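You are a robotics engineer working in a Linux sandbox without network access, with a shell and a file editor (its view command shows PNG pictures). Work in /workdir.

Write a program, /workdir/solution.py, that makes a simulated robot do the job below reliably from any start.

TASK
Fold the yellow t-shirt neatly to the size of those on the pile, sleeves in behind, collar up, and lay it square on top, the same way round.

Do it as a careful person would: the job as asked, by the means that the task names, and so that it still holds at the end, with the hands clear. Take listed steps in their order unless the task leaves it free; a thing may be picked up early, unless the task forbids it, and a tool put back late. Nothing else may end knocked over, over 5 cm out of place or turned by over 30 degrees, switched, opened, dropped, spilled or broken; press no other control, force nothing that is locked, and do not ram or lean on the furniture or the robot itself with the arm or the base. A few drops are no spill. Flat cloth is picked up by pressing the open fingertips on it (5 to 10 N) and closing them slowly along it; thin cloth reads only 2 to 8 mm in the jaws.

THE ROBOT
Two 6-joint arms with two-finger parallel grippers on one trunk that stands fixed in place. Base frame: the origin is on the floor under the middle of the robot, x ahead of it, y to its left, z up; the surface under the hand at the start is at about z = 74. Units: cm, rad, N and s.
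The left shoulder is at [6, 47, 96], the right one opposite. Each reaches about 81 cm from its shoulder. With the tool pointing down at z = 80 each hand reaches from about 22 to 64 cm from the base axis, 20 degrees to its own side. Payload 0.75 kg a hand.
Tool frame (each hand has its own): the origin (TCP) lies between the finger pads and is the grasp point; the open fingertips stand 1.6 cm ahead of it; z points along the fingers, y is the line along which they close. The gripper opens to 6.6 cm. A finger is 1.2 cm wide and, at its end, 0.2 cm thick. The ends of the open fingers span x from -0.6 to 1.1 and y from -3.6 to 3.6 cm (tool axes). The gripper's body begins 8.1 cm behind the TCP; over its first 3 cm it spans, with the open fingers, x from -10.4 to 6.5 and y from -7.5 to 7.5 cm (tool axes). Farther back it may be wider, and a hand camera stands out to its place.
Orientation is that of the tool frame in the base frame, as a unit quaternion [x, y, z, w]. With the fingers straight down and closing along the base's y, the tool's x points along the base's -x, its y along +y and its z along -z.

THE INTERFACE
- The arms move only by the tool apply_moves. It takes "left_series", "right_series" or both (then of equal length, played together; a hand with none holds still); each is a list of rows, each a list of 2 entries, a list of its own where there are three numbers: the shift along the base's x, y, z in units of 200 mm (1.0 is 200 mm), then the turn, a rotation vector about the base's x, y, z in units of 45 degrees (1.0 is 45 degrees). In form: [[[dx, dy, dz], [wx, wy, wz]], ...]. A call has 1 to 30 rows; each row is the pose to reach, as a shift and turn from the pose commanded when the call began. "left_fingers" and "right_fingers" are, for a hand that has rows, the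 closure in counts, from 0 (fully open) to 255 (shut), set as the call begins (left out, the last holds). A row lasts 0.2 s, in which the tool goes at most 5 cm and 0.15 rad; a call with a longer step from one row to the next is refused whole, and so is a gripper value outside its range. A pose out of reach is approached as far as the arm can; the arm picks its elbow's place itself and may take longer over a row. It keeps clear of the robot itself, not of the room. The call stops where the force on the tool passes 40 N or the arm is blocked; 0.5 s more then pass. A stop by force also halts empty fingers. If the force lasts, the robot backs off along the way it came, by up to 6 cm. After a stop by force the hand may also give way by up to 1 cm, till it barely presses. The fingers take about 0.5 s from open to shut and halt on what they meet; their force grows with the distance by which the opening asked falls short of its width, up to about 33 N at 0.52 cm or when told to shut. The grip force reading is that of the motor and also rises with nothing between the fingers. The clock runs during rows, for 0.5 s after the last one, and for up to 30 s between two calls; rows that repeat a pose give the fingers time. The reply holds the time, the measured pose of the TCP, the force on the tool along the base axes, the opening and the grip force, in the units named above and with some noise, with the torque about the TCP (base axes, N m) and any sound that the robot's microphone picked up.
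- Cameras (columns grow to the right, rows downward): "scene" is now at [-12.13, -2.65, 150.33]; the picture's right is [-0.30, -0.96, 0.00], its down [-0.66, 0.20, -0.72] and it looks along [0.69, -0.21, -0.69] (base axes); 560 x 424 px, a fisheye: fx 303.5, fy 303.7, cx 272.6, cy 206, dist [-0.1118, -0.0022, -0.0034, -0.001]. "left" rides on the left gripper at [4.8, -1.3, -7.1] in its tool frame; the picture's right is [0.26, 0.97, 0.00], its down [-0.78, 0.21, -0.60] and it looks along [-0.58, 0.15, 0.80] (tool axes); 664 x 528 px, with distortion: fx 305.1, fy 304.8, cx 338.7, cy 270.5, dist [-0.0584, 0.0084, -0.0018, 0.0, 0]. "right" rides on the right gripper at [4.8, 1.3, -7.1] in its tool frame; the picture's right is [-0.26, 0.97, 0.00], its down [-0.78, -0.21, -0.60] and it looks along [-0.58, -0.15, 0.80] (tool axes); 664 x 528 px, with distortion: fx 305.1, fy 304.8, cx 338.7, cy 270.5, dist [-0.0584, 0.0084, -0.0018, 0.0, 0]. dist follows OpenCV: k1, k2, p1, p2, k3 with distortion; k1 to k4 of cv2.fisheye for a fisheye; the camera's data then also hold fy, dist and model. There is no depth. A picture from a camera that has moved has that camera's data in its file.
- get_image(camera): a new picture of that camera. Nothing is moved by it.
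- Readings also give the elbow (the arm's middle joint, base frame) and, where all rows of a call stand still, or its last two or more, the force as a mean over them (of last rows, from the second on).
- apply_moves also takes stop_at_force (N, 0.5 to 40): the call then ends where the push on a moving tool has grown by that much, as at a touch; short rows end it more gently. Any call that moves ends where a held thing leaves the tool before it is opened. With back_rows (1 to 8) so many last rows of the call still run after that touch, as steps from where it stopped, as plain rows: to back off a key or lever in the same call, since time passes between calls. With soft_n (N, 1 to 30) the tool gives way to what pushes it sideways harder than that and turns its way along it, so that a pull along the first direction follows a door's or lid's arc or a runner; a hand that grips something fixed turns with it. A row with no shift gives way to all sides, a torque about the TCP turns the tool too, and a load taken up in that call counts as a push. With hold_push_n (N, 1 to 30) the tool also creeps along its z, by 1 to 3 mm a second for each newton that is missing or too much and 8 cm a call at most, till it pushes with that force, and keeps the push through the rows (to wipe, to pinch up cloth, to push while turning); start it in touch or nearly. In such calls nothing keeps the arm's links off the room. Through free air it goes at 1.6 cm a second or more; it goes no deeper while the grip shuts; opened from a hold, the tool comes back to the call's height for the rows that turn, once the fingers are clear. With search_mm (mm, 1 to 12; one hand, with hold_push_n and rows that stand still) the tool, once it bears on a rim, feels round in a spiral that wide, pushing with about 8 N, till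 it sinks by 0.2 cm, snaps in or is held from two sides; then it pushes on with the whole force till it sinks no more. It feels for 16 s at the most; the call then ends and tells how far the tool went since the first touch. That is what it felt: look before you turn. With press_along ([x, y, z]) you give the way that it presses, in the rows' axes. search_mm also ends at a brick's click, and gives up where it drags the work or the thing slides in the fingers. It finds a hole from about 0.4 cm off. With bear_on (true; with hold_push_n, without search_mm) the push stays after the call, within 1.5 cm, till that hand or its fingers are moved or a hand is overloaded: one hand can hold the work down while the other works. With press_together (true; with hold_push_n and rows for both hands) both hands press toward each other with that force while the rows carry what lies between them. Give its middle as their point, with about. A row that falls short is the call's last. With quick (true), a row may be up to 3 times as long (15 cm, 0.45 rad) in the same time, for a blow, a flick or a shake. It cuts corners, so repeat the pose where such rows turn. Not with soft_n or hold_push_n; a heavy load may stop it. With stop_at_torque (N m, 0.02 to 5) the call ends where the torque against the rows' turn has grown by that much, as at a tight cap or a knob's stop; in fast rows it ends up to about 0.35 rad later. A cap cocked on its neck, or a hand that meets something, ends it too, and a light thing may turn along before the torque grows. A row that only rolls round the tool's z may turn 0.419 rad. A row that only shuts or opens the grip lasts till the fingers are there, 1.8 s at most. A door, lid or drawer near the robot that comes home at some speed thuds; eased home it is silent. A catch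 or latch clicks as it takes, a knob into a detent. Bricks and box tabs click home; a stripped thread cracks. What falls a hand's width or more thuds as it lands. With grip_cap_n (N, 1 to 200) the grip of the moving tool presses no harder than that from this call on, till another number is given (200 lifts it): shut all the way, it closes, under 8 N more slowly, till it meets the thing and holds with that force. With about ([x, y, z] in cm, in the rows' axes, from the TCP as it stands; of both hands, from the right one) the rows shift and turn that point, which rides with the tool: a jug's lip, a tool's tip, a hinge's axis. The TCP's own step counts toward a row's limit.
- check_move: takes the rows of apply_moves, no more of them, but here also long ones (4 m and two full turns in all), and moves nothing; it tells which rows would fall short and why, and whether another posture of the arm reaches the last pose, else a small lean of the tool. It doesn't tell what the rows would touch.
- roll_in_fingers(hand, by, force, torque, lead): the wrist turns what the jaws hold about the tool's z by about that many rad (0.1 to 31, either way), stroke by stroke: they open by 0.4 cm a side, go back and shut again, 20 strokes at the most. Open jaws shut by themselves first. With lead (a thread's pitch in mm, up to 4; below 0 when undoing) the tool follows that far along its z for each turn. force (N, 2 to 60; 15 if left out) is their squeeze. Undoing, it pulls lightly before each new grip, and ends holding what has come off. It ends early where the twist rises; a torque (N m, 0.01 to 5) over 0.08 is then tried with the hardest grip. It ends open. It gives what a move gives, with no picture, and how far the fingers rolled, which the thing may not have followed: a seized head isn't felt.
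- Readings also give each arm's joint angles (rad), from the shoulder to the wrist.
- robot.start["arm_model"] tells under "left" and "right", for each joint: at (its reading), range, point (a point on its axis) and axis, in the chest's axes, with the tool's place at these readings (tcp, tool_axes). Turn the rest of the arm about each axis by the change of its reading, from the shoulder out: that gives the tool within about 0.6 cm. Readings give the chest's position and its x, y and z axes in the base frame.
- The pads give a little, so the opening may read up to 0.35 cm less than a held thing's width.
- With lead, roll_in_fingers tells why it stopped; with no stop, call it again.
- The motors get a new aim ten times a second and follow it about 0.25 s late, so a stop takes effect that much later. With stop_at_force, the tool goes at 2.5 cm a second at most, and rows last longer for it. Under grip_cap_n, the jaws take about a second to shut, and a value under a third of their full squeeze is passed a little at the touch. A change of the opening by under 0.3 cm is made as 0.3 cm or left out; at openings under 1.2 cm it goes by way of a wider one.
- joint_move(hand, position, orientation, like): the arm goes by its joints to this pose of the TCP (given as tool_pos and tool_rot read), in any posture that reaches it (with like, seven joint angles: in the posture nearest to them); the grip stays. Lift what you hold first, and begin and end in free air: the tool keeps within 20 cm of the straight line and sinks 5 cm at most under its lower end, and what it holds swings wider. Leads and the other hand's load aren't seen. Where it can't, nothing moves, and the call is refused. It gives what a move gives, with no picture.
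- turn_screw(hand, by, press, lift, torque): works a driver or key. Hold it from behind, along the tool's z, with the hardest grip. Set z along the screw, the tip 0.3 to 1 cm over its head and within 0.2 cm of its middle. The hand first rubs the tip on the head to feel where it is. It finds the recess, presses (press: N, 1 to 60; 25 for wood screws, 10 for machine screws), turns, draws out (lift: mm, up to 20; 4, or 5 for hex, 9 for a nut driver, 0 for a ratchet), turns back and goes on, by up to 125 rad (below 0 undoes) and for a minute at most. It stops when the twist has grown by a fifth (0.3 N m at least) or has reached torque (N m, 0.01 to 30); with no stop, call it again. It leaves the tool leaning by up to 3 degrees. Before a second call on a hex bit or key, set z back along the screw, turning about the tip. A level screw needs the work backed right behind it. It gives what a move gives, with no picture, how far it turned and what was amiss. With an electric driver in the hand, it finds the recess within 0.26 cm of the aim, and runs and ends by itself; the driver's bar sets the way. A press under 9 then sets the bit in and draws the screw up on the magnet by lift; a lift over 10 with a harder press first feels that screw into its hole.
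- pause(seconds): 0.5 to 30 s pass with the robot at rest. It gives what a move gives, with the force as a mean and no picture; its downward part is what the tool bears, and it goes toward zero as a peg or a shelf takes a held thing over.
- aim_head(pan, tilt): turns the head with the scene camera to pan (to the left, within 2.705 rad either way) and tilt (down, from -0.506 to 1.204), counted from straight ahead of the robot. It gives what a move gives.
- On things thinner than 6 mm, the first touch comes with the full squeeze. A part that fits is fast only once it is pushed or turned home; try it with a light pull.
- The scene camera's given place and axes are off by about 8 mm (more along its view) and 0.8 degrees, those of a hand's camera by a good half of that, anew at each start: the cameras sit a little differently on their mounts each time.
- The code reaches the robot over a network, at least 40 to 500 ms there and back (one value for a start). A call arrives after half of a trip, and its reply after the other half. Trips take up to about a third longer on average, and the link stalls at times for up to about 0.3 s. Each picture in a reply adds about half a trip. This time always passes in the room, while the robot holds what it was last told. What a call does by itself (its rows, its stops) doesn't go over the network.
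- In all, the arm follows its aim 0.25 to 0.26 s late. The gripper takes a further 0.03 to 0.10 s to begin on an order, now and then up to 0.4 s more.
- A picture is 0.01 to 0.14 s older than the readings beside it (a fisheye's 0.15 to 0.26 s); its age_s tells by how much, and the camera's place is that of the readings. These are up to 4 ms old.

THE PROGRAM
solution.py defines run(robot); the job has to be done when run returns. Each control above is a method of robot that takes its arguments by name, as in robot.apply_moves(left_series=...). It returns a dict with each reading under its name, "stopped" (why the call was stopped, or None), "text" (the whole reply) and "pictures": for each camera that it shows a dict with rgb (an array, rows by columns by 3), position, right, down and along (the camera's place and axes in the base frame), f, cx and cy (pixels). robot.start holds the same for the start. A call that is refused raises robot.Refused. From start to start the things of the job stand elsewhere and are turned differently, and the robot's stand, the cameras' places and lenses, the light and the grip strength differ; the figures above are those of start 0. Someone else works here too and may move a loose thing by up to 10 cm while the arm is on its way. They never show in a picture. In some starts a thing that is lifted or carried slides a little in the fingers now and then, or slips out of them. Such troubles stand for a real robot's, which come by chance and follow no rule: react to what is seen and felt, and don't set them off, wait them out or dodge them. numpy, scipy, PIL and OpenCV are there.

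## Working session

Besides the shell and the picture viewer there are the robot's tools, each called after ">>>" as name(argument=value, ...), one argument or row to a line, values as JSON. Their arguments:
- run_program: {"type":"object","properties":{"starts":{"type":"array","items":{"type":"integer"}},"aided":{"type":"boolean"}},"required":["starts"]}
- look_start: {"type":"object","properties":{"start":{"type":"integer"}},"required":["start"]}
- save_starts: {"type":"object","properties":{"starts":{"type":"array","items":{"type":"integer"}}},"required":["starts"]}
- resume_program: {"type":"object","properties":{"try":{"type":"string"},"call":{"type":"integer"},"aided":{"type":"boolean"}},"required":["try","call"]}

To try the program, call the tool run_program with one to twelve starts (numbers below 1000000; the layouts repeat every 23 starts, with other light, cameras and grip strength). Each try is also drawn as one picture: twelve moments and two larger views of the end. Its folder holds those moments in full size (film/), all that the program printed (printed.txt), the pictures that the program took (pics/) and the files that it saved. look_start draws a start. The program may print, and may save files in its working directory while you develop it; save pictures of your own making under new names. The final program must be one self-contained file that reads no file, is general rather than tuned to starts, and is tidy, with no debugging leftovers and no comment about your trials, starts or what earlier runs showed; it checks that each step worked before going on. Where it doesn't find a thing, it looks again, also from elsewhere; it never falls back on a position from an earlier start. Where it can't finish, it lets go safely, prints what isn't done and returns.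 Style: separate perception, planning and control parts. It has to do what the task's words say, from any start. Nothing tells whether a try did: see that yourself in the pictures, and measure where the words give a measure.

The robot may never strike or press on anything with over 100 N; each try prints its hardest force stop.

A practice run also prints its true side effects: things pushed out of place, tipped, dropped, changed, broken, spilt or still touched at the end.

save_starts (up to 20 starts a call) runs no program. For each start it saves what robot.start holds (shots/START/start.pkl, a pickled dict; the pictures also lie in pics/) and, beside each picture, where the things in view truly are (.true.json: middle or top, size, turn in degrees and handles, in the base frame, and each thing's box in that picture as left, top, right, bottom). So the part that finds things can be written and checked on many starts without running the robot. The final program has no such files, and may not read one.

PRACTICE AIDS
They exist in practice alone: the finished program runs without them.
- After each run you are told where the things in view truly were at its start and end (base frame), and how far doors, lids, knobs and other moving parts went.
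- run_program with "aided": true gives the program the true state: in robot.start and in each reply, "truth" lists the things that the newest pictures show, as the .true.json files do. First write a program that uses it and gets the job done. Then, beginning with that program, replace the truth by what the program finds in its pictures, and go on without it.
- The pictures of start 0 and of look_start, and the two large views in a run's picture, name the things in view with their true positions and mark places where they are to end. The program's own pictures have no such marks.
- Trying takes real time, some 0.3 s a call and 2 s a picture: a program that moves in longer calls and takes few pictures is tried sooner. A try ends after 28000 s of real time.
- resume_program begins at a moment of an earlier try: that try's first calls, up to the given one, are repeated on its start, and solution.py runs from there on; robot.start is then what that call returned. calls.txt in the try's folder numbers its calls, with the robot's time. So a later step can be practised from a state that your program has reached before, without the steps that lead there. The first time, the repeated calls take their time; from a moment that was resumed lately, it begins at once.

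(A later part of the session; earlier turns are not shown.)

```bash
cd /workdir; for s in 4 7; do echo == $s; cut -c1-260 runs/034_start$s/log.txt; done
```

```text
== 4
[0 c0] variant 0 {'V': 0, 'PUSH_LEAN': 0, 'CREASE_AT_COLLAR': 8.3, 'CREASE_AT_HEM': 6.6}
[15 c9] calibrated 8 [0.1 0.4 0.6 0.  0.8 0.3] [ 0.4  0.3 -0.2 -1.3  0.4 -0. ] [-0.8  0.1 -0.5  2.2  1.   0. ]
[19 c11] calibration error [-0.2  0.2 -0.2  0.3 -0.1  0.3  0.   0.3] raw [0.1 1.4 0.4 1.8 0.4 1.4 0.8 1.5]
[21 c13] shirt (64.2,-5.6,0) share 1.00 neck err [ 0.1 -0.4] top 74.8 hem [-39.2 -15.2 -39.   15. ]
[21 c13] corner [-39.3  15. ]
[21 c13] corner [-39.4 -15.1]
[21 c13] pile (35.7,-41.3,-4) true [ 0.  -0.4 -1.1] true [ 0.6 -1.1 -3.1]
[31 c17] pinch l [26.2  7.2 74.1] e[0. 0. 0.] y-89 l1 w0.23 | r [ 26.2 -18.9  74.2] e[0. 0. 0.] y91 l1 w0.23
[32 c18] picked TurnOver True 0.23 0.23
[51 c25] laid l [63.2  5.  75.1] e[-0.4  0.3 -0.8] y-140 l35 w0.23 | r [ 43.1 -12.3  75.9] e[-0.3 -0.  -0. ] y40 l1 w0.21
[59 c29] shirt (30.4,24.8,129) share 0.89 neck err [-0.4 -0. ] top 75.6 hem [-38.4  14.5 -38.5 -14.1]
[59 c29] collar (30.9,25.1,128) neck err [-0.3  0.5]
[59 c29] corner [-38.6  14. ]
[70 c33] pinch l [27.2 16.3 74.3] e[0. 0. 0.] y-46 l8 w0.42 | r [48.5 -5.9 74.3] e[0. 0. 0.] y133 l5 w0.36
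[71 c34] picked FirstSide True 0.4 0.34
[93 c43] laid l [56.3 23.4 74.8] e[-0.2 -0.1 -0.5] y-163 l1 w0.36 | r [26.9 14.4 75.2] e[ 0.2 -0.  -0.1] y17 l20 w0.34
[104 c48] shirt (61.7,18.2,13) share 0.83 neck err [-0.3  0.4] top 76.2 hem [-38.    0.7 -38.2 -14.2]
[104 c48] corner [-38.7 -14.6]
[115 c52] pinch l [59.2  8.6 74.7] e[0. 0. 0.] y13 l38 w0.51 | r [28.6  4.7 74.2] e[0. 0. 0.] y193 l6 w0.47
[116 c53] picked SecondSide True 0.47 0.46
[123 c56] laid l [58.7  9.3 75.4] e[-0.1 -0.1 -0.1] y13 l38 w0.47 | r [28.3  4.8 74.9] e[-0.1  0.1 -0.1] y193 l6 w0.34
[131 c60] pile (35.7,-41.3,-4) true [ 0.  -0.4 -1.1] true [ 0.6 -1.1 -3.1]
[131 c60] push way 90 len 22.7 drift 0 turn 0 aside -0.0 lean 0 side [9.1 0. ]
[147 c68] shoved [ 36.  -35.6  74.6] 86 aim [ 36.1 -35.6  74.9] 74.7>75.0 [-1.  1. -5.] 74.7>75.1 [ 6. -0. -3.] 74.7>75.0 [-4. -2.  3.] 74.7>74.4 [-4. -2.  2.] 74.7>74.6 [-4. -2.  2.]
[149 c70] pile (35.9,-25.4,-0) true [ 0.1 -0.3 -0.5] true [ 0.6 -1.2 -2.5]
[149 c70] push way 90 len 5.0 drift 0 turn 0 aside -0.0 lean 0 side [10.2 -3.5]
[161 c76] shoved [ 36.1 -30.8  74.6] 86 aim [ 35.9 -30.7  74.9] 74.7>75.3 [-1. -0. -3.] 74.7>74.7 [-4. -1.  2.] 74.7>74.6 [-3. -3.  3.]
[163 c78] pile (36.2,-20.7,0) true [ 0.1 -0.2 -1. ] true [ 0.7 -1.2 -2. ]
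[168 c80] shirt (62.5,16.3,12) share 0.83 neck err [-0.7  0.3] top 76.6 hem [-38.3   1.9 -37.   -3.1]
[168 c80] collar (61.8,16.1,12) neck err [0.1 0.3]
[168 c80] width 15.6
[168 c80] pile (36.2,-20.7,0) true [ 0.1 -0.2 -1.1] true [ 0.7 -1.2 -2.1]
[173 c82] watch hover (44.7,12.6,11) dz -0.4 span 12.8 w 4.58 4.65 neck [16.8  0.6 -0.3] hem [-20.1   1.5  -0.3] [-18.7  -3.4  -0.3] sleeve [12.5  2.2  0.2] [ 9.1 -4.9 -0.4]
[178 c85] pinch l [43.5 18.5 74.3] e[0. 0. 0.] y11 l18 w0.32 | r [46.   7.  74.7] e[0. 0. 0.] y12 l28 w0.3
[178 c86] watch pinched (44.8,12.7,12) dz -0.4 span 11.8 w 0.32 0.3 neck [16.4  0.4 -0.3] hem [-19.8   2.1  -0.3] [-18.6  -2.9  -0.3] sleeve [12.2  2.2 -0. ] [ 8.6 -5.  -0.4]
[181 c87] picked OntoPile True 0.32 0.3
[181 c88] watch lifted (44.3,12.5,10) dz 0.9 span 12.7 w 0.32 0.3 neck [16.4  1.3 -2. ] hem [-19.3   1.7  -2. ] [-17.9  -3.3  -2. ] sleeve [12.   2.9 -1.6] [ 8.9 -4.5 -2.1]
[184 c89] laid l [44.  18.8 96.1] e[ 0.5 -0.1  0.4] y12 l35 w0.3 | r [46.6  6.7 96. ] e[ 0.5  0.5 -0.1] y11 l39 w0.29
[184 c90] watch hanging (45.3,12.8,12) dz 0.1 span 12.4 w 0.3 0.29 neck [  2.5   3.  -14.6] hem [ -2.3   5.2 -18.4] [ -1.3  -8.8 -17.6] sleeve [  0.6  -3.3 -16.4] [  0.3   6.1 -14.9]
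[190 c92] laid l [ 47.5 -14.4  99.6] e[-0.2 -0.2 -0.2] y-0 l56 w0.3 | r [ 47.6 -27.2 100.7] e[-0.1 -0.   0.5] y0 l36 w0.3
[190 c93] watch over (47.6,-20.8,1) dz -1.1 span 12.9 w 0.3 0.3 neck [  2.8   2.6 -14.8] hem [ -1.4   5.6 -20.1] [ -2.1  -9.7 -16.8] sleeve [  0.3  -3.9 -16.2] [  1.4   5.4 -15.3]
[192 c94] laid l [ 47.  -14.3  96.6] e[-0.2 -0.1 -0.1] y0 l53 w0.3 | r [ 47.1 -27.4  97.6] e[-0.1 -0.2  0.5] y-0 l35 w0.3
[192 c95] watch touch (47.0,-20.8,0) dz -1.0 span 13.1 w 0.3 0.3 neck [  2.3   2.6 -14.8] hem [ -1.7   6.7 -19.6] [ -1.9  -9.4 -17. ] sleeve [  0.2  -3.9 -16.2] [  0.8   5.7 -15.3]
[198 c97] laid l [ 30.  -13.9  80.3] e[-0.   0.3 -0.3] y-0 l35 w0.3 | r [ 30.  -27.4  81. ] e[-0.  -0.2  0.1] y-0 l35 w0.3
[198 c98] watch down (30.0,-20.7,0) dz -0.7 span 13.5 w 0.3 0.3 neck [14.8  2.5 -2.1] hem [14.2  6.6 -2.1] [ 12.8 -10.6  -3.1] sleeve [14.2 -3.2 -2.4] [13.   5.7 -1.3]
[206 c102] outline [-10.7 -11.4] [10.9 12.4]
[206 c102] packet neck [8.7 3.1] centre [0.1 0.6] corners [  7.8  10.   -8.6   8.   -8.6  -7.1   7.1 -11.2] hem [  7.9   7.1   6.5 -10.2] top 82.9 pile moved [ 0.1 -0.2 -1.1]
[206 c102] push way -90 len 19.8 drift -0 turn -1 aside 0.1 lean 0 side [8.9 0. ]
[222 c110] shoved [ 36.3 -24.8  75.1] -91 aim [ 36.3 -24.7  74.9] 74.9>74.8 [-4. -5.  1.] 74.9>75.4 [ 3.  6. -2.] 74.9>75.2 [ 4.  5. -2.] 74.9>75.1 [ 4.  5. -3.] 74.9>75.1 [ 3.  4. -2.]
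[225 c112] pile (35.2,-35.2,-7) true [ 0.1 -0.2 -2.3] true [ 0.4  0.7 -1.3]
[225 c112] push way -90 len 6.6 drift 3 turn 4 aside -1.4 lean 0 side [10.5  5.9]
[239 c119] shoved [ 34.1 -31.1  74.9] -87 aim [ 34.1 -31.3  74.9] 74.6>74.5 [-2. -3.  0.] 74.6>75.4 [ 4.  4. -4.] 74.6>75.0 [4. 4. 1.] 74.6>74.9 [3. 5. 4.]
[241 c121] pile (34.7,-42.0,-3) true [-0.  -0.1 -1.6] true [ 0.4  0.8 -1.6]
[246 c123] pile (34.7,-42.0,-3) true [-0.  -0.1 -1.7] true [ 0.4  0.8 -1.7]
[246 c123] END neck [9.2 3.6] centre [0.3 0.5] corners [  7.7  10.3  -8.9   7.3  -8.1  -7.6   7.4 -11. ] top 82.4
== 7
[0 c0] variant 1 {'V': 1, 'PUSH_LEAN': -4, 'CREASE_AT_COLLAR': 8.3, 'CREASE_AT_HEM': 6.6}
[12 c9] calibrated 8 [-0.1  0.2  1.1  0.1 -0.2  0.4] [-0.2  0.1  0.1  0.7 -0.5  0. ] [-0.7 -0.1  0.2  1.9 -0.6  0. ]
[15 c11] calibration error [ 0.2 -0.1  0.2  0.   0.3  0.   0.5 -0. ] raw [-0.  -0.4  0.2 -0.2  0.4 -0.7  0.9 -1.2]
[17 c13] shirt (59.6,-0.9,0) share 1.00 neck err [-0.3 -0.1] top 74.8 hem [-39.6 -14.9 -39.4  15.3]
[17 c13] corner [-39.2  15.1]
[17 c13] corner [-39.2 -15. ]
[25 c17] pinch l [31.3 10.2 74. ] e[0. 0. 0.] y-90 l1 w0.47 | r [ 31.4 -12.5  74.1] e[0. 0. 0.] y90 l1 w0.62
[26 c18] picked DrawOut True 0.42 0.31
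[28 c19] laid l [34.4 10.3 75.4] e[-0.2 -0.1  0.2] y-89 l1 w0.42 | r [ 34.6 -12.6  75.3] e[-0. -0. -0.] y90 l0 w0.31
[33 c23] shirt (58.3,-1.0,0) share 0.94 neck err [-0.2 -0. ] top 76.7 hem [-33.  -14.6 -31.6  15.1]
[33 c23] corner [-31.9  14.5]
[33 c23] corner [-33.  -14.6]
[33 c23] pile (29.1,-31.0,1) true [-0.2  0.  -0.6] true [ 0.4 -0.7 -3.6]
[41 c27] pinch l [27.8 11.4 74. ] e[0. 0. 0.] y-90 l0 w0.21 | r [ 26.7 -13.8  74.1] e[0. 0. 0.] y90 l0 w0.26
[42 c28] picked TurnOver True 0.21 0.26
[59 c35] laid l [63.5  4.8 75.6] e[-0.1  0.1 -0.4] y-140 l36 w0.18 | r [ 43.2 -12.4  75.8] e[-0.2 -0.1 -0.1] y40 l0 w0.21
[66 c39] shirt (32.4,25.2,127) share 0.82 neck err [0. 0.] top 77.9 hem [-38.   14.4 -37.5 -13.6]
[66 c39] collar (32.5,25.4,120) neck err [-0.1  0.1]
[66 c39] corner [-38.5  14. ]
[74 c43] pinch l [27.7 17.3 74.1] e[0. 0. 0.] y-48 l8 w0.44 | r [48.9 -6.2 74.1] e[0. 0. 0.] y132 l6 w0.31
[76 c44] picked FirstSide True 0.44 0.31
[96 c53] laid l [56.2 23.6 74.8] e[-0.3  0.1 -0.5] y-163 l1 w0.39 | r [25.7 13.8 75.1] e[ 0.  -0.3 -0.2] y17 l20 w0.31
[106 c58] shirt (60.4,17.4,12) share 0.86 neck err [-0.3  0.1] top 76.6 hem [-37.7   1.7 -38.6 -13.8]
[106 c58] corner [-38.8 -14.1]
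[115 c62] pinch l [57.8  8.  74.4] e[0. 0. 0.] y12 l34 w0.62 | r [26.8  4.6 74. ] e[0. 0. 0.] y192 l6 w0.34
[116 c63] picked SecondSide True 0.47 0.34
[123 c66] laid l [57.3  8.8 75.1] e[-0.1  0.2 -0.1] y12 l34 w0.47 | r [26.7  5.  75.1] e[-0.   0.   0.3] y192 l6 w0.34
[129 c70] pile (29.1,-31.0,1) true [-0.2  0.  -0.6] true [ 0.4 -0.7 -3.6]
[129 c70] push way 90 len 5.1 drift 0 turn 0 aside -0.0 lean 4 side [9.1 0. ]
[140 c76] shoved [ 29.3 -35.1  74.2] 91 aim [ 29.2 -35.   74.9] 74.4>74.4 [-2. -1.  3.] 74.4>74.2 [-3. -1.  3.] 74.4>74.2 [-3. -4.  4.] 74.4>74.2 [-3. -4.  5.]
[142 c78] pile (28.6,-24.5,6) true [-0.1  0.1 -1.1] true [ 0.3 -0.9 -3.1]
[145 c80] shirt (61.1,15.3,10) share 0.84 neck err [-0.5 -0.2] top 76.7 hem [-37.7   1.5 -37.2   0. ]
[145 c80] collar (60.5,15.0,8) neck err [0.1 0. ]
[145 c80] width 14.8
[145 c80] pile (28.6,-24.5,6) true [-0.1  0.1 -1.1] true [ 0.3 -0.9 -3.1]
[150 c82] watch hover (43.0,12.2,8) dz 0.0 span 12.4 w 4.58 4.63 neck [17.1  0.4 -0.2] hem [-19.4   0.9  -0.2] [-18.9  -0.6  -0.2] sleeve [11.1  2.9 -0. ] [10.4 -4.  -0.3]
[153 c85] STOP stopped in row 2 (right hand): the force on the tool passed its limit at 40 N (the readings are from after the stop); the commanded pose is now the me l [42.2 17.9 74.2] e[0. 0. 0.] y8 l18 w0.34 | r [44.   6.8 74.4] e[0. 0. 0.] y9 l24 w0.39
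[155 c86] pinch l [42.2 17.9 74.3] e[-0.  0.  0.] y8 l18 w0.34 | r [44.   6.9 74.4] e[-0.  0.  0.] y9 l24 w0.39
[155 c87] watch pinched (43.1,12.4,9) dz -0.2 span 11.2 w 0.34 0.39 neck [16.5 -0.1 -0.2] hem [-19.1   1.1  -0.2] [-18.5  -0.3  -0.2] sleeve [10.6  2.5  0. ] [ 9.9 -4.4 -0.3]
[156 c88] picked OntoPile True 0.34 0.36
[156 c89] watch lifted (43.0,12.5,8) dz 0.3 span 11.4 w 0.34 0.36 neck [16.4  0.3 -2. ] hem [-18.9   0.5  -2. ] [-18.3  -0.9  -2. ] sleeve [10.5  2.8 -1.8] [10.1 -4.3 -2.1]
[159 c90] laid l [42.8 18.3 96. ] e[ 0.3 -0.1  0.3] y9 l43 w0.34 | r [44.7  7.  96.1] e[0.4 0.6 0.3] y7 l43 w0.36
[159 c91] watch hanging (43.7,12.7,9) dz -0.1 span 11.5 w 0.34 0.36 neck [  4.    2.6 -12.8] hem [ -3.3   6.3 -19.1] [ -3.3  -5.7 -16.2] sleeve [  1.3  -0.2 -13. ] [  2.6   2.8 -12.3]
[164 c93] laid l [ 37.1 -17.4  99. ] e[-0.3  0.  -0.7] y6 l48 w0.34 | r [ 38.6 -29.3 100.3] e[-0.   0.2  0.4] y6 l44 w0.36
[164 c94] watch over (37.8,-23.4,7) dz -1.3 span 12.1 w 0.34 0.36 neck [  3.5   1.5 -12.9] hem [ -3.3   6.7 -19.4] [ -3.4  -6.6 -16. ] sleeve [  0.6  -1.3 -12.8] [  2.2   2.2 -12.5]
[166 c95] laid l [ 36.7 -17.7  96.9] e[-0.1 -0.2  0.2] y6 l47 w0.34 | r [ 38.3 -29.8  96.8] e[ 0.1 -0.2  0. ] y5 l43 w0.36
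[166 c96] watch touch (37.5,-23.8,7) dz 0.1 span 12.2 w 0.34 0.36 neck [  3.3   2.9 -13. ] hem [ -2.7   7.4 -18.7] [ -3.5  -5.8 -16.7] sleeve [  0.6  -1.  -13.6] [  1.9   3.  -12.3]
[170 c98] laid l [ 22.  -18.9  81. ] e[0.2 0.2 0.5] y7 l35 w0.34 | r [ 23.  -31.5  80.7] e[-0.1 -0.3  0. ] y6 l35 w0.36
[170 c99] watch down (22.5,-25.2,5) dz 0.3 span 12.7 w 0.34 0.36 neck [14.8  2.2 -2.6] hem [11.4  7.4 -2.3] [ 9.  -7.2 -2.3] sleeve [10.8 -1.6 -2.6] [11.9  3.8 -2.6]
[177 c103] outline [ -7.9 -11.2] [10.7 11.3]
[177 c103] packet neck [8.9 1.8] centre [-1.1 -0.2] corners [  7.2  10.1  -9.3   7.4 -10.3  -8.3   7.4 -10.7] hem [ 5.4  7.1  3.  -7.6] top 82.8 pile moved [-0.1  0.1 -1.1]
[177 c103] push way -90 len 7.2 drift 0 turn -3 aside 0.7 lean 4 side [8.9 0. ]
[188 c109] shoved [ 29.2 -22.9  74. ] -86 aim [ 29.3 -22.7  74.9] 74.3>74.3 [-4. -2.  4.] 74.3>73.9 [1. 9. 4.] 74.3>74.0 [ 1. 10.  5.] 74.3>74.0 [2. 9. 2.]
[191 c111] pile (29.3,-33.5,0) true [-0.3 -0.2 -1.4] true [ 0.3  0.7 -2.4]
[191 c111] push way 90 len 1.8 drift 0 turn 0 aside -0.0 lean 4 side [9.1 0. ]
[204 c117] shoved [ 29.3 -40.9  74.5] 91 aim [ 29.4 -40.8  74.9] 74.8>74.8 [ 1. -1.  4.] 74.8>74.6 [-4. -2.  3.] 74.8>74.5 [-4. -3.  4.]
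[206 c119] pile (29.2,-29.4,1) true [-0.5 -0.4  0.3] true [ 0.1  0.2 -0.7]
[210 c121] pile (29.2,-29.4,1) true [-0.5 -0.4  0.1] true [ 0.1  0.2 -0.9]
[210 c121] END neck [9.3 1.5] centre [-0.9 -0.6] corners [  8.7   8.1  -9.4   6.8 -10.2  -8.8   7.8 -10.5] top 82.3
```

```bash
cd /workdir; for s in 8 9 15 16 17 20 21 22; do echo == $s; grep -E "STOP|spread|watch (hover|lifted|hanging|down)|END|picked OntoPile" runs/034_start$s/log.txt | cut -c1-200; done
```

```text
== 8
[27 c19] spread ['left']
[138 c78] watch hover (45.4,12.3,14) dz -0.6 span 13.6 w 4.02 4.1 neck [16.8  1.3 -0.8] hem [-14.6   9.5  -0.6] [-18.2  -5.2  -0.8] sleeve [12.   1.7 -0.5] [ 8.5 -3.5 -0.9]
[144 c84] spread ['right']
[151 c90] spread ['right']
[155 c93] STOP stopped in row 2 (right hand): the force on the tool passed its limit at 40 N (the readings are from after the stop); the commanded pose is now the me l [44.  18.6 74.5] e[-0.   0.   0.
[158 c96] picked OntoPile True 0.35 0.2
[158 c97] watch lifted (45.3,12.6,13) dz 0.7 span 13.4 w 0.35 0.2 neck [16.1  2.2 -2.8] hem [-14.7   9.4  -2.8] [-17.4  -5.3  -2.8] sleeve [11.3  2.3 -2.5] [ 8.  -3.3 -2.9]
[161 c99] watch hanging (46.4,12.7,15) dz -0.2 span 12.2 w 0.35 0.2 neck [  3.3   6.4 -15.1] hem [ -0.8  11.4 -19. ] [ -3.6  -9.6 -17.3] sleeve [ -1.3  -5.9 -18. ] [  1.6   5.1 -14.6]
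[172 c107] watch down (41.9,-19.8,24) dz -1.3 span 13.6 w 0.35 0.2 neck [15.8  5.1 -1.3] hem [16.1  8.9 -5.3] [ 12.2 -10.1  -4.3] sleeve [15.1 -6.6 -2.8] [14.4  5.6 -1.6]
[247 c152] END neck [10.1  8.5] centre [1.8 2.1] corners [ 9.2 11.3 -7.6  7.8 -4.9 -7.7  9.1 -9.8] top 82.8
== 9
[22 c14] STOP right hand : row 14 (row 14: the arm would meet the robot's body; short by 0.8 cm and 0.0 rad) l [25.5 17.3 74.2] e[0. 0. 0.] y-91 l1 w3.0 | r [25.5 -9.1 74.8] e[0. 0. 0.] y90 l1 w3.0
[64 c35] spread ['right']
[164 c86] watch hover (45.4,12.7,10) dz -0.5 span 13.6 w 4.04 4.08 neck [16.9  1.4 -0.4] hem [-19.   -0.9  -0.4] [-19.2  -3.6  -0.4] sleeve [10.8  2.5 -0.2] [10.6 -4.  -0.5]
[171 c92] spread ['right']
[179 c98] spread ['right']
[186 c103] picked OntoPile True 0.36 0.2
[186 c104] watch lifted (45.2,13.1,12) dz 0.8 span 13.1 w 0.36 0.2 neck [16.2  1.8 -2.3] hem [-18.2  -0.4  -2.3] [-18.6  -3.4  -2.3] sleeve [10.2  2.8 -2. ] [ 9.9 -3.8 -2.4]
[189 c106] watch hanging (45.9,13.2,13) dz -0.0 span 13.0 w 0.32 0.16 neck [  3.    7.8 -13.4] hem [ -4.1   6.1 -19.2] [ -7.2  -8.1 -19.1] sleeve [ -0.6  -3.1 -17.2] [  1.4   3.9 -13. ]
[200 c114] watch down (36.1,-15.4,-7) dz 0.2 span 13.8 w 0.32 0.16 neck [14.4  5.2 -1.3] hem [12.2  7.2 -2.4] [10.8 -9.2 -3.8] sleeve [13.6 -3.9 -2.1] [11.4  2.8 -2.4]
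[241 c137] END neck [7.9 6.2] centre [-0.4  1.4] corners [-10.2   7.9  -6.8  -8.4   7.6  -9.7   4.3  12.2] top 82.2
== 15
[74 c45] spread ['left']
[165 c97] watch hover (44.3,12.6,7) dz 0.1 span 12.1 w 4.62 4.64 neck [16.   1.9  0.5] hem [-20.2  -0.3  -0.1] [-18.7  -5.3  -0.1] sleeve [11.3  3.9  0.9] [ 6.9  6.2 -0.2]
[171 c103] spread ['left']
[178 c109] spread ['left']
[184 c114] picked OntoPile True 0.2 0.37
[184 c115] watch lifted (44.2,12.3,10) dz 1.5 span 12.3 w 0.2 0.37 neck [15.6  1.4 -1.3] hem [-19.5   0.9  -1.5] [-18.4  -4.2  -1.6] sleeve [11.   3.7 -0.3] [ 6.8  5.9 -1.6]
[186 c117] watch hanging (45.2,12.4,11) dz 0.9 span 10.9 w 0.19 0.36 neck [  3.5   0.3 -15. ] hem [ -2.8   4.2 -19.6] [ -2.5  -7.2 -17.2] sleeve [  1.1  -0.6 -14.2] [ -1.9   6.5 -13.6]
[197 c125] watch down (30.5,-20.3,-5) dz 0.7 span 12.3 w 0.19 0.36 neck [14.6 -1.7 -2.8] hem [11.6  5.9 -2.3] [10.5 -8.8 -3.2] sleeve [11.1 -3.1 -2.8] [ 9.2  5.9 -2.1]
[235 c150] END neck [ 8.5 -1.9] centre [-1.2 -1.7] corners [ -9.    6.4 -10.5  -8.6   4.5 -12.4   6.7   9.2] top 83.0
== 16
[155 c92] watch hover (44.4,13.1,9) dz -0.0 span 13.7 w 4.02 4.05 neck [16.8  1.4  0.4] hem [-20.3   0.6  -0.3] [-18.8  -3.8  -0.3] sleeve [12.2  3.9  0.4] [ 7.2  0.1 -0.4]
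[160 c97] picked OntoPile True 0.33 0.33
[160 c98] watch lifted (44.2,13.0,9) dz 1.4 span 13.2 w 0.33 0.33 neck [16.2  1.7 -1.9] hem [-19.4   0.7  -2.1] [-18.   -3.5  -2.1] sleeve [11.8  4.7 -1.5] [ 7.   0.3 -2.2]
[162 c100] watch hanging (44.8,13.3,13) dz 0.4 span 12.9 w 0.33 0.33 neck [  3.    4.  -14.1] hem [ -4.6   8.1 -18.9] [ -2.5  -6.7 -16.9] sleeve [  0.7  -1.9 -16.7] [ -1.1   6.4 -13.1]
[173 c108] watch down (31.5,-20.9,2) dz -0.2 span 14.4 w 0.36 0.36 neck [15.9  1.3 -2.4] hem [11.8  6.  -2.1] [12.1 -8.5 -1.9] sleeve [14.6 -3.7 -2.4] [11.   8.6 -2.4]
[209 c132] END neck [9.7 0.7] centre [-0.2 -0.8] corners [ -8.8   6.2  -9.9  -9.2   7.4 -12.1   7.   10.7] top 82.0
== 17
[141 c82] watch hover (44.9,12.9,10) dz 0.0 span 14.2 w 4.03 4.0 neck [17.3  1.7 -0.4] hem [-19.   -0.6  -0.4] [-18.3  -1.8  -0.3] sleeve [11.8  2.2 -0.1] [ 9.1 -1.7 -0.5]
[145 c87] picked OntoPile True 0.32 0.36
[145 c88] watch lifted (44.7,12.9,9) dz 1.0 span 13.3 w 0.32 0.36 neck [16.9  2.  -1.8] hem [-17.8  -0.5  -1.8] [-16.9  -1.9  -1.7] sleeve [11.4  2.5 -1.5] [ 8.8 -1.7 -1.9]
[148 c90] watch hanging (45.7,13.3,11) dz 0.1 span 13.4 w 0.29 0.36 neck [  2.8   3.8 -14. ] hem [ -3.    6.2 -19.1] [ -2.9  -7.2 -17.4] sleeve [  0.   -4.9 -15.1] [  1.    2.9 -12.9]
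[158 c98] watch down (25.5,-21.5,2) dz 0.7 span 14.6 w 0.32 0.36 neck [14.7  2.5 -3.1] hem [12.2  6.7 -2.5] [10.  -8.4 -2.7] sleeve [12.6 -5.7 -3.1] [10.7  2.6 -2.8]
[195 c120] END neck [9.  2.8] centre [-0.9 -0.3] corners [ -9.4   6.3 -10.3  -7.9   6.5 -10.8   7.4   9.4] top 82.5
== 20
[143 c85] watch hover (44.6,13.2,7) dz 0.8 span 11.3 w 4.67 4.61 neck [16.4  1.2  0.1] hem [-19.4   0.    0.6] [-20.3  -2.2  -0. ] sleeve [10.2  4.5  0.3] [10.1 -5.8 -0. ]
[148 c90] picked OntoPile True 0.35 0.34
[148 c91] watch lifted (44.5,13.6,8) dz 2.1 span 11.2 w 0.35 0.34 neck [15.8  1.8 -1.7] hem [-18.7   0.8  -1.3] [-19.6  -1.9  -1.8] sleeve [ 9.4  5.1 -1.4] [ 9.5 -5.1 -1.8]
[150 c93] watch hanging (44.8,13.5,8) dz 1.7 span 11.0 w 0.34 0.34 neck [  2.5   4.7 -12.5] hem [ -4.5   4.9 -18.3] [ -5.6  -8.  -17.5] sleeve [  0.2  -0.5 -14.6] [  1.    4.1 -13. ]
[160 c101] watch down (38.8,-18.9,9) dz 1.7 span 11.6 w 0.35 0.34 neck [13.6  3.2 -2.3] hem [10.8  5.1 -1.3] [10.5 -8.8 -2.9] sleeve [13.2 -2.5 -2.9] [11.7  4.9 -1.7]
[198 c127] END neck [8.3 4.3] centre [-0.8  2.3] corners [ -8.8  10.3 -10.7  -2.9   5.2  -9.7   7.4  10.2] top 82.5
== 21
[125 c72] watch hover (44.4,12.8,15) dz -0.4 span 12.7 w 4.03 4.0 neck [17.4 -0.4 -0.2] hem [-19.    3.3  -0.2] [-19.   -1.6  -0.2] sleeve [12.   3.9  0.5] [ 9.2 -1.6 -0.3]
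[129 c77] picked OntoPile True 0.35 0.32
[129 c78] watch lifted (44.1,12.8,16) dz 0.5 span 12.0 w 0.35 0.32 neck [17.3 -0.2 -2.3] hem [-18.3   3.   -2.3] [-18.3  -1.8  -2.3] sleeve [12.   4.  -1.5] [ 9.2 -1.9 -2.4]
[132 c80] watch hanging (44.8,12.8,18) dz 0.2 span 12.0 w 0.32 0.3 neck [  2.4   1.7 -15.6] hem [ -2.8   8.6 -16.8] [ -5.1  -7.3 -18.9] sleeve [  1.7  -2.1 -16.7] [ -1.2   5.8 -15.6]
[141 c88] watch down (29.7,-16.2,0) dz -0.2 span 13.2 w 0.32 0.3 neck [15.9  1.  -2.9] hem [12.6  8.1 -2.9] [10.1 -8.2 -2.9] sleeve [14.9 -2.1 -2.9] [12.8  7.  -2.9]
[195 c119] END neck [10.5  4.3] centre [0.1 2.6] corners [ -9.7   9.4  -5.5 -11.2   8.5  -9.    6.2  14. ] top 81.8
== 22
[68 c35] spread ['left']
[76 c40] spread ['left']
[184 c94] watch hover (45.3,13.1,8) dz -0.4 span 13.2 w 4.06 4.13 neck [17.1  4.4 -0.3] hem [-20.7   0.6  -1.2] [-16.7  -5.4  -0.4] sleeve [ 9.2 -1.1  0.8] [6.5 0.4 0.9]
[191 c99] picked OntoPile True 0.31 0.35
[191 c100] watch lifted (45.0,12.9,9) dz 0.5 span 13.1 w 0.31 0.35 neck [16.4  4.8 -2.3] hem [-20.    1.2  -2.4] [-15.9  -4.9  -2.4] sleeve [ 8.6 -0.7 -1.2] [ 6.   0.8 -1.2]
[194 c102] watch hanging (45.9,13.2,9) dz 0.0 span 12.9 w 0.31 0.35 neck [  2.    7.9 -13. ] hem [ -5.1   7.4 -20.3] [ -1.8  -8.4 -15.8] sleeve [ -0.5  -5.8 -15.5] [  0.9   3.7 -14.8]
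[206 c110] watch down (36.4,-25.3,20) dz -0.4 span 14.1 w 0.31 0.43 neck [14.2  5.8 -2. ] hem [ 9.1  8.1 -2.3] [ 9.9 -8.8 -1.3] sleeve [11.  -7.1 -2.6] [11.2  3.3 -1.2]
[252 c136] END neck [8.3 5.9] centre [-0.4  1.1] corners [ 8.4 10.3 -9.5  7.7 -9.  -8.2  8.3 -8.4] top 81.7
```

```bash
cd /workdir; for s in 11 18; do echo == $s; cut -c1-220 runs/034_start$s/log.txt; done
```

```text
== 11
[0 c0] variant 4 {'V': 4, 'PUSH_LEAN': -4, 'CREASE_AT_COLLAR': 8.3, 'CREASE_AT_HEM': 6.6}
[11 c9] calibrated 8 [ 0.1 -0.1  1.1  0.  -0.1  0.6] [ 0.1  0.1  0.  -0.3  0.2 -0. ] [ 0.5 -0.3  0.5 -1.  -0.9  0. ]
[14 c11] calibration error [ 0.2 -0.1  0.3  0.   0.3  0.   0.4  0.1] raw [-0.2 -0.1  0.1  0.2  0.3 -0.3  0.9 -0.6]
[16 c13] shirt (58.9,13.4,-2) share 1.00 neck err [-0.2  0. ] top 74.8 hem [-39.5 -14.9 -39.4  15.2]
[16 c13] corner [-39.2  14.9]
[16 c13] corner [-39.2 -15. ]
[24 c17] pinch l [30.9 25.8 74.2] e[0. 0. 0.] y-92 l0 w0.68 | r [30.2  2.9 74.4] e[0. 0. 0.] y88 l0 w0.31
[25 c18] picked DrawOut True 0.31 0.31
[26 c19] laid l [34.4 25.8 75.3] e[-0.2  0.1 -0.1] y-92 l0 w0.31 | r [34.5  2.4 75.4] e[-0.1 -0.3 -0.2] y88 l0 w0.31
[32 c23] shirt (57.2,12.8,-4) share 0.89 neck err [-0.1 -0. ] top 77.2 hem [-30.8 -15.1 -32.   14.9]
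[32 c23] corner [-32.2  14.4]
[32 c23] corner [-39.2 -12.8]
[40 c27] pinch l [29.7 26.1 74.2] e[0. 0. 0.] y-93 l0 w0.37 | r [28.1  3.4 74.4] e[0. 0. 0.] y86 l0 w0.81
[42 c28] picked DrawOut True 0.37 0.31
[43 c29] laid l [29.8 26.  75.7] e[ 0.  -0.1  0.3] y-94 l0 w0.37 | r [34.3  2.4 75.1] e[-0.3 -0.3 -0.5] y86 l0 w0.31
[49 c33] shirt (57.2,12.8,-4) share 0.79 neck err [-0.1 -0. ] top 77.7 hem [-24.4 -14.9 -30.4  13.5]
[49 c33] corner [-39.2  15. ]
[49 c33] corner [-39.2 -15. ]
[57 c37] pinch l [29.7 26.1 74.2] e[0. 0. 0.] y-93 l0 w0.47 | r [28.1  3.1 74.2] e[0. 0. 0.] y86 l0 w0.0
[59 c39] spread ['right']
[64 c42] pinch l [29.8 26.1 74.2] e[ 0.  0. -0.] y-94 l0 w0.47 | r [29.9  3.4 74.4] e[0. 0. 0.] y86 l1 w0.06
[66 c44] spread ['right']
[71 c47] pinch l [29.8 26.2 74.2] e[ 0.1  0.  -0. ] y-93 l0 w0.47 | r [30.8  3.2 74.4] e[0. 0. 0.] y86 l1 w0.28
[72 c48] picked DrawOut True 0.47 0.25
[74 c49] laid l [34.5 25.8 75.3] e[-0.   0.1 -0.1] y-94 l0 w0.47 | r [36.8  2.9 76. ] e[0.1 0.3 0.5] y86 l0 w0.25
[80 c53] shirt (57.4,12.9,-3) share 0.73 neck err [-0.2 -0.1] top 77.8 hem [-21.7 -15.5 -25.9  13.2]
[80 c53] corner [-39.2  15. ]
[80 c53] corner [-39.2 -15. ]
[86 c57] STOP stopped in row 2 (right hand): the force on the tool passed its limit at 40 N (the readings are from after the stop); the commanded pose is now the me l [29.9 26.1 74.3] e[0. 0. 0.] y-93 l0 w0.31 | r [28.2 
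[88 c58] pinch l [29.9 26.1 74.4] e[ 0. -0.  0.] y-93 l0 w0.31 | r [28.1  3.  74.2] e[-0. -0. -0.] y87 l0 w0.0
[90 c60] spread ['right']
[95 c63] pinch l [29.9 26.1 74.4] e[ 0. -0.  0.] y-93 l0 w0.31 | r [30.2  3.2 74.3] e[0. 0. 0.] y87 l0 w0.0
[98 c65] spread ['right']
[102 c68] pinch l [30.  26.1 74.4] e[ 0.1 -0.   0.1] y-93 l0 w0.31 | r [31.1  3.3 74.5] e[0. 0. 0.] y87 l1 w0.0
[104 c70] spread ['right']
[109 c73] pinch l [29.9 26.2 74.4] e[0.1 0.  0.1] y-93 l0 w0.31 | r [32.   3.2 74.5] e[0. 0. 0.] y87 l0 w0.19
[110 c74] picked DrawOut True 0.31 0.19
[112 c75] laid l [34.4 25.7 75.4] e[-0.1 -0.  -0.2] y-93 l0 w0.31 | r [37.4  2.5 75.5] e[-0.2 -0.  -0.2] y87 l0 w0.19
[114 c77] Traceback                      ~~~~~~~~~~~~~~^^
  File "solution.py", line 937, in turn_over
    raise Trouble('the hem could not be drawn into reach')
<run_path>.Trouble: the hem could not be drawn into reach

== 18
[0 c0] variant 8 {'V': 8, 'PUSH_LEAN': 7, 'CREASE_AT_COLLAR': 8.0, 'CREASE_AT_HEM': 7.2}
[12 c9] calibrated 8 [ 0.2 -0.1  4.2  0.7 -0.6 -1.3] [-0.6 -0.  -0.6  0.1  2.  -0. ] [-0.2  2.8 -3.9 -0.4  6.2 -0. ]
[16 c11] calibration error [1.4 0.5 1.  1.1 1.8 1.4 2.3 2.4] raw [-0.3  0.5 -0.1  0.4 -0.4  0.3 -0.6  0.2]
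[17 c13] shirt (65.8,-4.3,1) share 0.98 neck err [-1.5 -1.7] top 74.8 hem [-41.1 -15.9 -40.4  14.3]
[17 c13] corner [-38.9  14.6]
[17 c13] corner [-39.  -14.7]
[17 c13] pile (44.4,-38.9,15) true [-2.5 -2.  -1.4] true [-1.9 -2.3 -4.4]
[25 c17] pinch l [27.9  7.5 74.5] e[0. 0. 0.] y-89 l0 w0.32 | r [ 28.4 -17.8  73.6] e[0. 0. 0.] y91 l1 w0.2
[27 c18] picked TurnOver True 0.25 0.2
[44 c25] Traceback  in g
    r = f(*a, **k); after(r, *a, **k); return r
  File "solution.py", line 841, in carry
    raise Trouble('the shirt slipped out of a hand')
<run_path>.Trouble: the shirt slipped out of a hand
```

```bash
cd /workdir; cat dev/cu.py; cat dev/sv.py; python dev/cu.py 028; cp m.png m0.png; python dev/cu.py 032; cp m.png m1.png; diff src_032/c_plan.py src/c_plan.py
```

```text
"""cu.py run : rectified hand-camera close-ups with the true top slab's outline"""
from vt import *
import os
def pinhole(pic,place,axes,P):
    x,y,z=np.moveaxis((P-place)@axes.T,-1,0); x,y=x/z,y/z
    k1,k2,p1,p2,k3=pic['dist']; r2=x*x+y*y; g=1+k1*r2+k2*r2**2+k3*r2**3
    xd=x*g+2*p1*x*y+p2*(r2+2*x*x); yd=y*g+p1*(r2+2*y*y)+2*p2*x*y
    return np.stack([pic['f']*xd+pic['cx'],pic['fy']*yd+pic['cy']],-1)
def closeup(d,z=79.6,S=10,R=16):
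    c=pickle.load(open(d+'/close.pkl','rb')); pic=c['pic']
    p0,r0=np.array(c['read'][0]),Rot.from_quat(c['read'][1]); p1,r1=np.array(c['true'][0]),Rot.from_quat(c['true'][1])
    dr=r1*r0.inv(); place=p1+dr.apply(np.array(pic['position'])-p0); axes=dr.apply([pic[k] for k in('right','down','along')])
    s,slabs=c['things']
    top=Frame(slabs[0]['centre'][:2],slabs[0]['yaw']+90) if slabs else Frame(c['pile'][:2],c['pile'][2])
    u,v=np.meshgrid(np.arange(R,-R,-1/S),np.arange(R,-R,-1/S),indexing='ij')
    P=np.dstack([top.at(u,v),np.full(u.shape,z)])
    px=pinhole(pic,place,axes,P).astype(np.float32)
    im=cv2.remap(pic['rgb'][:,:,::-1].copy(),px[...,0],px[...,1],cv2.INTER_LINEAR)
    im=np.clip(im*(200/np.percentile(im.max(-1),98)),0,255).astype(np.uint8)
    f=lambda q:(int((R-q[1])*S),int((R-q[0])*S))
    cv2.rectangle(im,f((9.95,9)),f((-9.95,-9)),(255,255,255),1)
    cv2.rectangle(im,f((11.45,10.5)),f((-11.45,-10.5)),(0,0,255),1)
    if s:
        for q in top.local(np.array(s['corners'])[:,:2]): cv2.circle(im,f(q),3,(255,0,0),-1)
        for q in top.local(np.array(s['own_corners'])[:,:2]): cv2.circle(im,f(q),3,(0,255,0),-1)
        cv2.circle(im,f(top.local(s['neck'][:2])),3,(255,0,255),-1)
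    cv2.putText(im,d.split('start')[1],(4,16),0,0.6,(255,255,255),1)
    return im
if __name__=='__main__':
    ds=sorted(glob.glob(f'/workdir/runs/{sys.argv[1]}_start*'),key=lambda d:int(d.split('start')[1]))
    sheet([closeup(d) for d in ds if os.path.exists(d+'/close.pkl')],4)
"""sv.py run cols stage... : views (in the shirt's frame) at the first look that plans a stage: 1 first side, 2 second side, 3 half fold, 4 packet"""
from st import *
def looks(d):
    """stage -> list of (call, frame)"""
    L=stage_pics(d); out={}; laid=0; flipped=None
    for c,kind,l in L:
        if kind=='laid': laid+=1
        if kind=='collar' and flipped is None: flipped=laid
        m=re.search(r'\((-?[\d.]+),(-?[\d.]+),(-?\d+)\)',l)
        if flipped is not None and m and kind in('collar','shirt','pile'):
            st=laid-flipped+1; f=Frame((float(m[1]),float(m[2])),float(m[3]))
            if (st,kind) in((1,'collar'),(2,'shirt'),(3,'collar')): out.setdefault(st,[]).append((c,f))
            if kind=='pile': pile=f
        if kind=='outline': out[4]=[(c,pile)]
    return out
def framed(view,f,box,S=7,text='',lines=()):
    u,v=np.meshgrid(np.arange(box[1],box[0],-1/S),np.arange(box[3],box[2],-1/S),indexing='ij')
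    im=view.camera.colours(view.camera.pixel(np.dstack([f.at(u,v),np.full(u.shape,view.z)])))[:,:,::-1]
    im=np.clip(im*(215/np.percentile(im.max(-1),98)),0,255).astype(np.uint8).copy()
    for q in lines: cv2.circle(im,(int((box[3]-q[1])*S),int((box[1]-q[0])*S)),0,(255,255,255),-1)
    cv2.putText(im,text,(4,16),0,0.5,(255,255,255),1); return im
FB={1:(-43,4,-26,26),2:(-43,4,-26,14),3:(-43,4,-14,14),4:(-15,15,-15,15)}
if __name__=='__main__':
    run,cols=sys.argv[1],int(sys.argv[2]); k=int(sys.argv[3]); S=float(sys.argv[4]) if len(sys.argv)>4 else 7; ims=[]
    for r in run.split(','):
      for d in dirs(r):
        lk=looks(d).get(k)
        if not lk: continue
        c,f=lk[0]; view=view_of(d,pic_at(d,c),TABLE+{1:.4,2:.6,3:1,4:5}[k])
        lines=[(u,s*9) for u in np.arange(-40,3) for s in(1,-1)] if k<4 else [(u,s*9) for u in np.arange(-10,11) for s in(1,-1)]+[(s*9.95,v) for v in np.arange(-9,10) for s in(1,-1)]
        ims.append(framed(view,f,FB[k],S,d.split('start')[1],lines))
        if k==3:
            us=(-3,-6,-10,-15,-20,-25,-30,-35)
            print(d.split('start')[1].rjust(4),*[np.array([view.edge(f.at(u+np.array([-.3,0,.3])),s*f.v) for u in us]).round(1) for s in(1,-1)],'len',round(view.edge(f.at(-20,np.linspace(-3,3,5)),-f.u)+20,1))
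    sheet(ims,cols)
5a6
> PUSH_LEAN = 0
57c58
<         self.further, self.outward, self.heading = {h: shirt.u for h in HANDS}, 0.3 * shirt.u, shirt.heading
---
>         self.further, self.outward, self.heading = both(shirt.u), both(0.3 * shirt.u), shirt.heading
68c69
<     FIRST, LAST = Frame((25.7, 26.5), -41), Frame((54.5, -1.5), -45)
---
>     FIRST, LAST = Frame((28.3, 26), -47), Frame((53.5, -3.8), -50)
75c76
<         self.further, self.outward, self.heading = {h: 0.4 * shirt.u for h in HANDS}, self.last.u, self.last.heading + 180
---
>         self.further, self.outward, self.heading = both(0.4 * shirt.u), both(self.last.u), self.last.heading + 180
106c107
<         self.further, self.outward, self.heading = {'left': -0.6 * unit(along), 'right': 1.3 * unit(along)}, unit(107), 15
---
>         self.further, self.outward, self.heading = {'left': -0.6 * unit(along), 'right': 0.7 * unit(along)}, both(unit(107)), 15
133c134
<         self.further, self.outward, self.heading = {'left': -0.6 * collar.u, 'right': 1.3 * collar.u}, -collar.v, collar.heading
---
>         self.further, self.outward, self.heading = {'left': -0.6 * collar.u, 'right': 0.7 * collar.u}, both(-collar.v), collar.heading
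136c137
<         inward, lift = -self.outward, self.LIFT
---
>         inward, lift = -self.outward['left'], self.LIFT
144,148c145,149
<     """Hangs the strip in half and lays it on the pile from the collar's end."""
<     opening, thickness = 5.5, 0.45
<     ASIDE, LEAN = 5.0, 35
<     LAST = FOLDED[0, 0] + 2.7       # the hands' last and first place along the pile
<     FIRST = LAST + HALF_FOLD - 0.5
---
>     """Hangs the strip in half from its two edges and lays it on the pile from the collar's end."""
>     opening, thickness = 4.6, 0.25
>     BITE, TILT, LEAN, TAUT = 1.6, 9, 35, 0.3
>     FIRST, LAST, ASIDE = 11.5, -6.2, 6      # the hands' first and last place along the pile, and across it
>     PITCH = 0
151,153c152,158
<         self.middle, self.pile, aside = strip.moved(-HALF_FOLD), pile, np.clip(width / 2 - 2.5, 4, self.ASIDE)
<         self.grips = {h: grip_pose(arms[h], self.middle.at(0, SIDE[h] * aside), strip.heading - SIDE[h] * 90, self.LEAN, TABLE + 0.3) for h in HANDS}
<         self.further, self.outward, self.heading = {h: -0.2 * SIDE[h] * strip.v for h in HANDS}, -pile.u, pile.heading
---
>         self.middle, self.pile, self.grips = strip.moved(-HALF_FOLD), pile, {}
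>         for h, least in (('left', -15), ('right', 20)):
>             point = xyz(self.middle.at(0, SIDE[h] * (width / 2 - self.BITE)), TABLE + 0.3)
>             poses = [Pose(point, strip.heading, pitch * strip.u - SIDE[h] * (self.TILT + max(0, pitch - 30) / 2) * strip.v) for pitch in range(least, 51, 2)]
>             self.grips[h] = next((pose for pose in poses if arms[h].stretch(pose) < 58.2), poses[-1])
>         self.further, self.heading = {h: -0.3 * SIDE[h] * strip.v for h in HANDS}, pile.heading
>         self.outward = {h: SIDE[h] * pile.v for h in HANDS}
156,157c161,162
<         aside = {h: self.middle.local(grips[h].p[:2])[1] + 0.1 * SIDE[h] for h in HANDS}
<         first, free = self.pile.moved(self.FIRST), PILE_HEIGHT + HALF_FOLD + 1.4
---
>         aside = {h: self.middle.local(grips[h].p[:2])[1] + self.TAUT * SIDE[h] for h in HANDS}
>         pile, hang = self.pile, LENGTH - HALF_FOLD - 0.5
159,160c164,165
<         def hands(frame, z):
<             return {h: Pose(xyz(frame.at(0, aside[h]), grips[h].p[2] + z), frame.heading - SIDE[h] * 90, -SIDE[h] * self.LEAN * frame.v) for h in HANDS}
---
>         def hands(frame, z, pitch=self.PITCH):
>             return {h: Pose(xyz(frame.at(0, aside[h]), grips[h].p[2] + z), frame.heading, pitch * frame.u - SIDE[h] * self.LEAN * frame.v) for h in HANDS}
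162,164c167,169
<         return [(hands(self.middle, 2.5), 2), (hands(self.middle, free - PILE_HEIGHT), 2.5), (hands(first.moved(0, 14), free), 2.5),
<                 (hands(first, free), 2), (hands(first.moved(-1), free - 4), 1.5),
<                 (hands(first.moved(-9.5), PILE_HEIGHT + 9), 1.8), (hands(self.pile.moved(self.LAST), PILE_HEIGHT + 1.8), 1.8)]
---
>         return [({h: grips[h].moved(z=2.5) for h in HANDS}, 2), (hands(self.middle, hang), 2.5), (hands(pile.moved(self.FIRST, 14), PILE_HEIGHT + hang), 2.5),
>                 (hands(pile.moved(self.FIRST), PILE_HEIGHT + hang), 2), (hands(pile.moved(self.FIRST - 0.5), PILE_HEIGHT + hang - 3), 1.5),
>                 (hands(pile.moved(1), PILE_HEIGHT + 10), 1.8), (hands(pile.moved(self.LAST), PILE_HEIGHT + 2.2, 0), 1.8)]
170,176c175,176
<                          MOUNT_EDGE + 4.9 - pile.at(cls.LAST - 2.5, np.array([-cls.ASIDE, cls.ASIDE]))[:, 0].min(),
<                          pile.at(*outline_of(FOLDED).T)[:, 1].max() + 5.5, (abs(pile.heading - 5) - 25) / 4])
< 
< 
< def squaring(pile, side):
<     """A stroke of the open fingers against a side of the top shirt, by the shoulder, as far as the pile's own edge."""
<     return [Pose(xyz(pile.at(5.2, side * v), TABLE + PILE_HEIGHT - 0.7), pile.heading - side * 90) for v in (13.5, 9.3)]
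---
>                          MOUNT_EDGE + 3.5 - pile.at(cls.LAST, np.array([-1, 1]) * (cls.ASIDE + 2.5))[:, 0].min(),
>                          pile.at(*outline_of(FOLDED).T)[:, 1].max() + 5.5, (abs(wrap(pile.heading - 5)) - 25) / 4])
182c182
<     LEAN, HEIGHT, GYRATION, RUN_UP = 8, TABLE + 0.7, 10.0, 2.0
---
>     LEAN, HEIGHT, GYRATION, RUN_UP = 0, TABLE + 0.7, 10.0, 2.0
207,209c207
<         """The hand's poses, leaning as far as they may, which keeps the fingers off the upper shirts."""
<         lean = min(range(26, -11, -4), key=lambda lean: self.strain(arm, lean).sum())
<         return [self.hand(part, lean) for part in (-self.RUN_UP, *np.linspace(0, travel, 2 + int(travel / 5)))]
---
>         return [self.hand(part, PUSH_LEAN) for part in (-self.RUN_UP, *np.linspace(0, travel, 2 + int(travel / 5)))]
```

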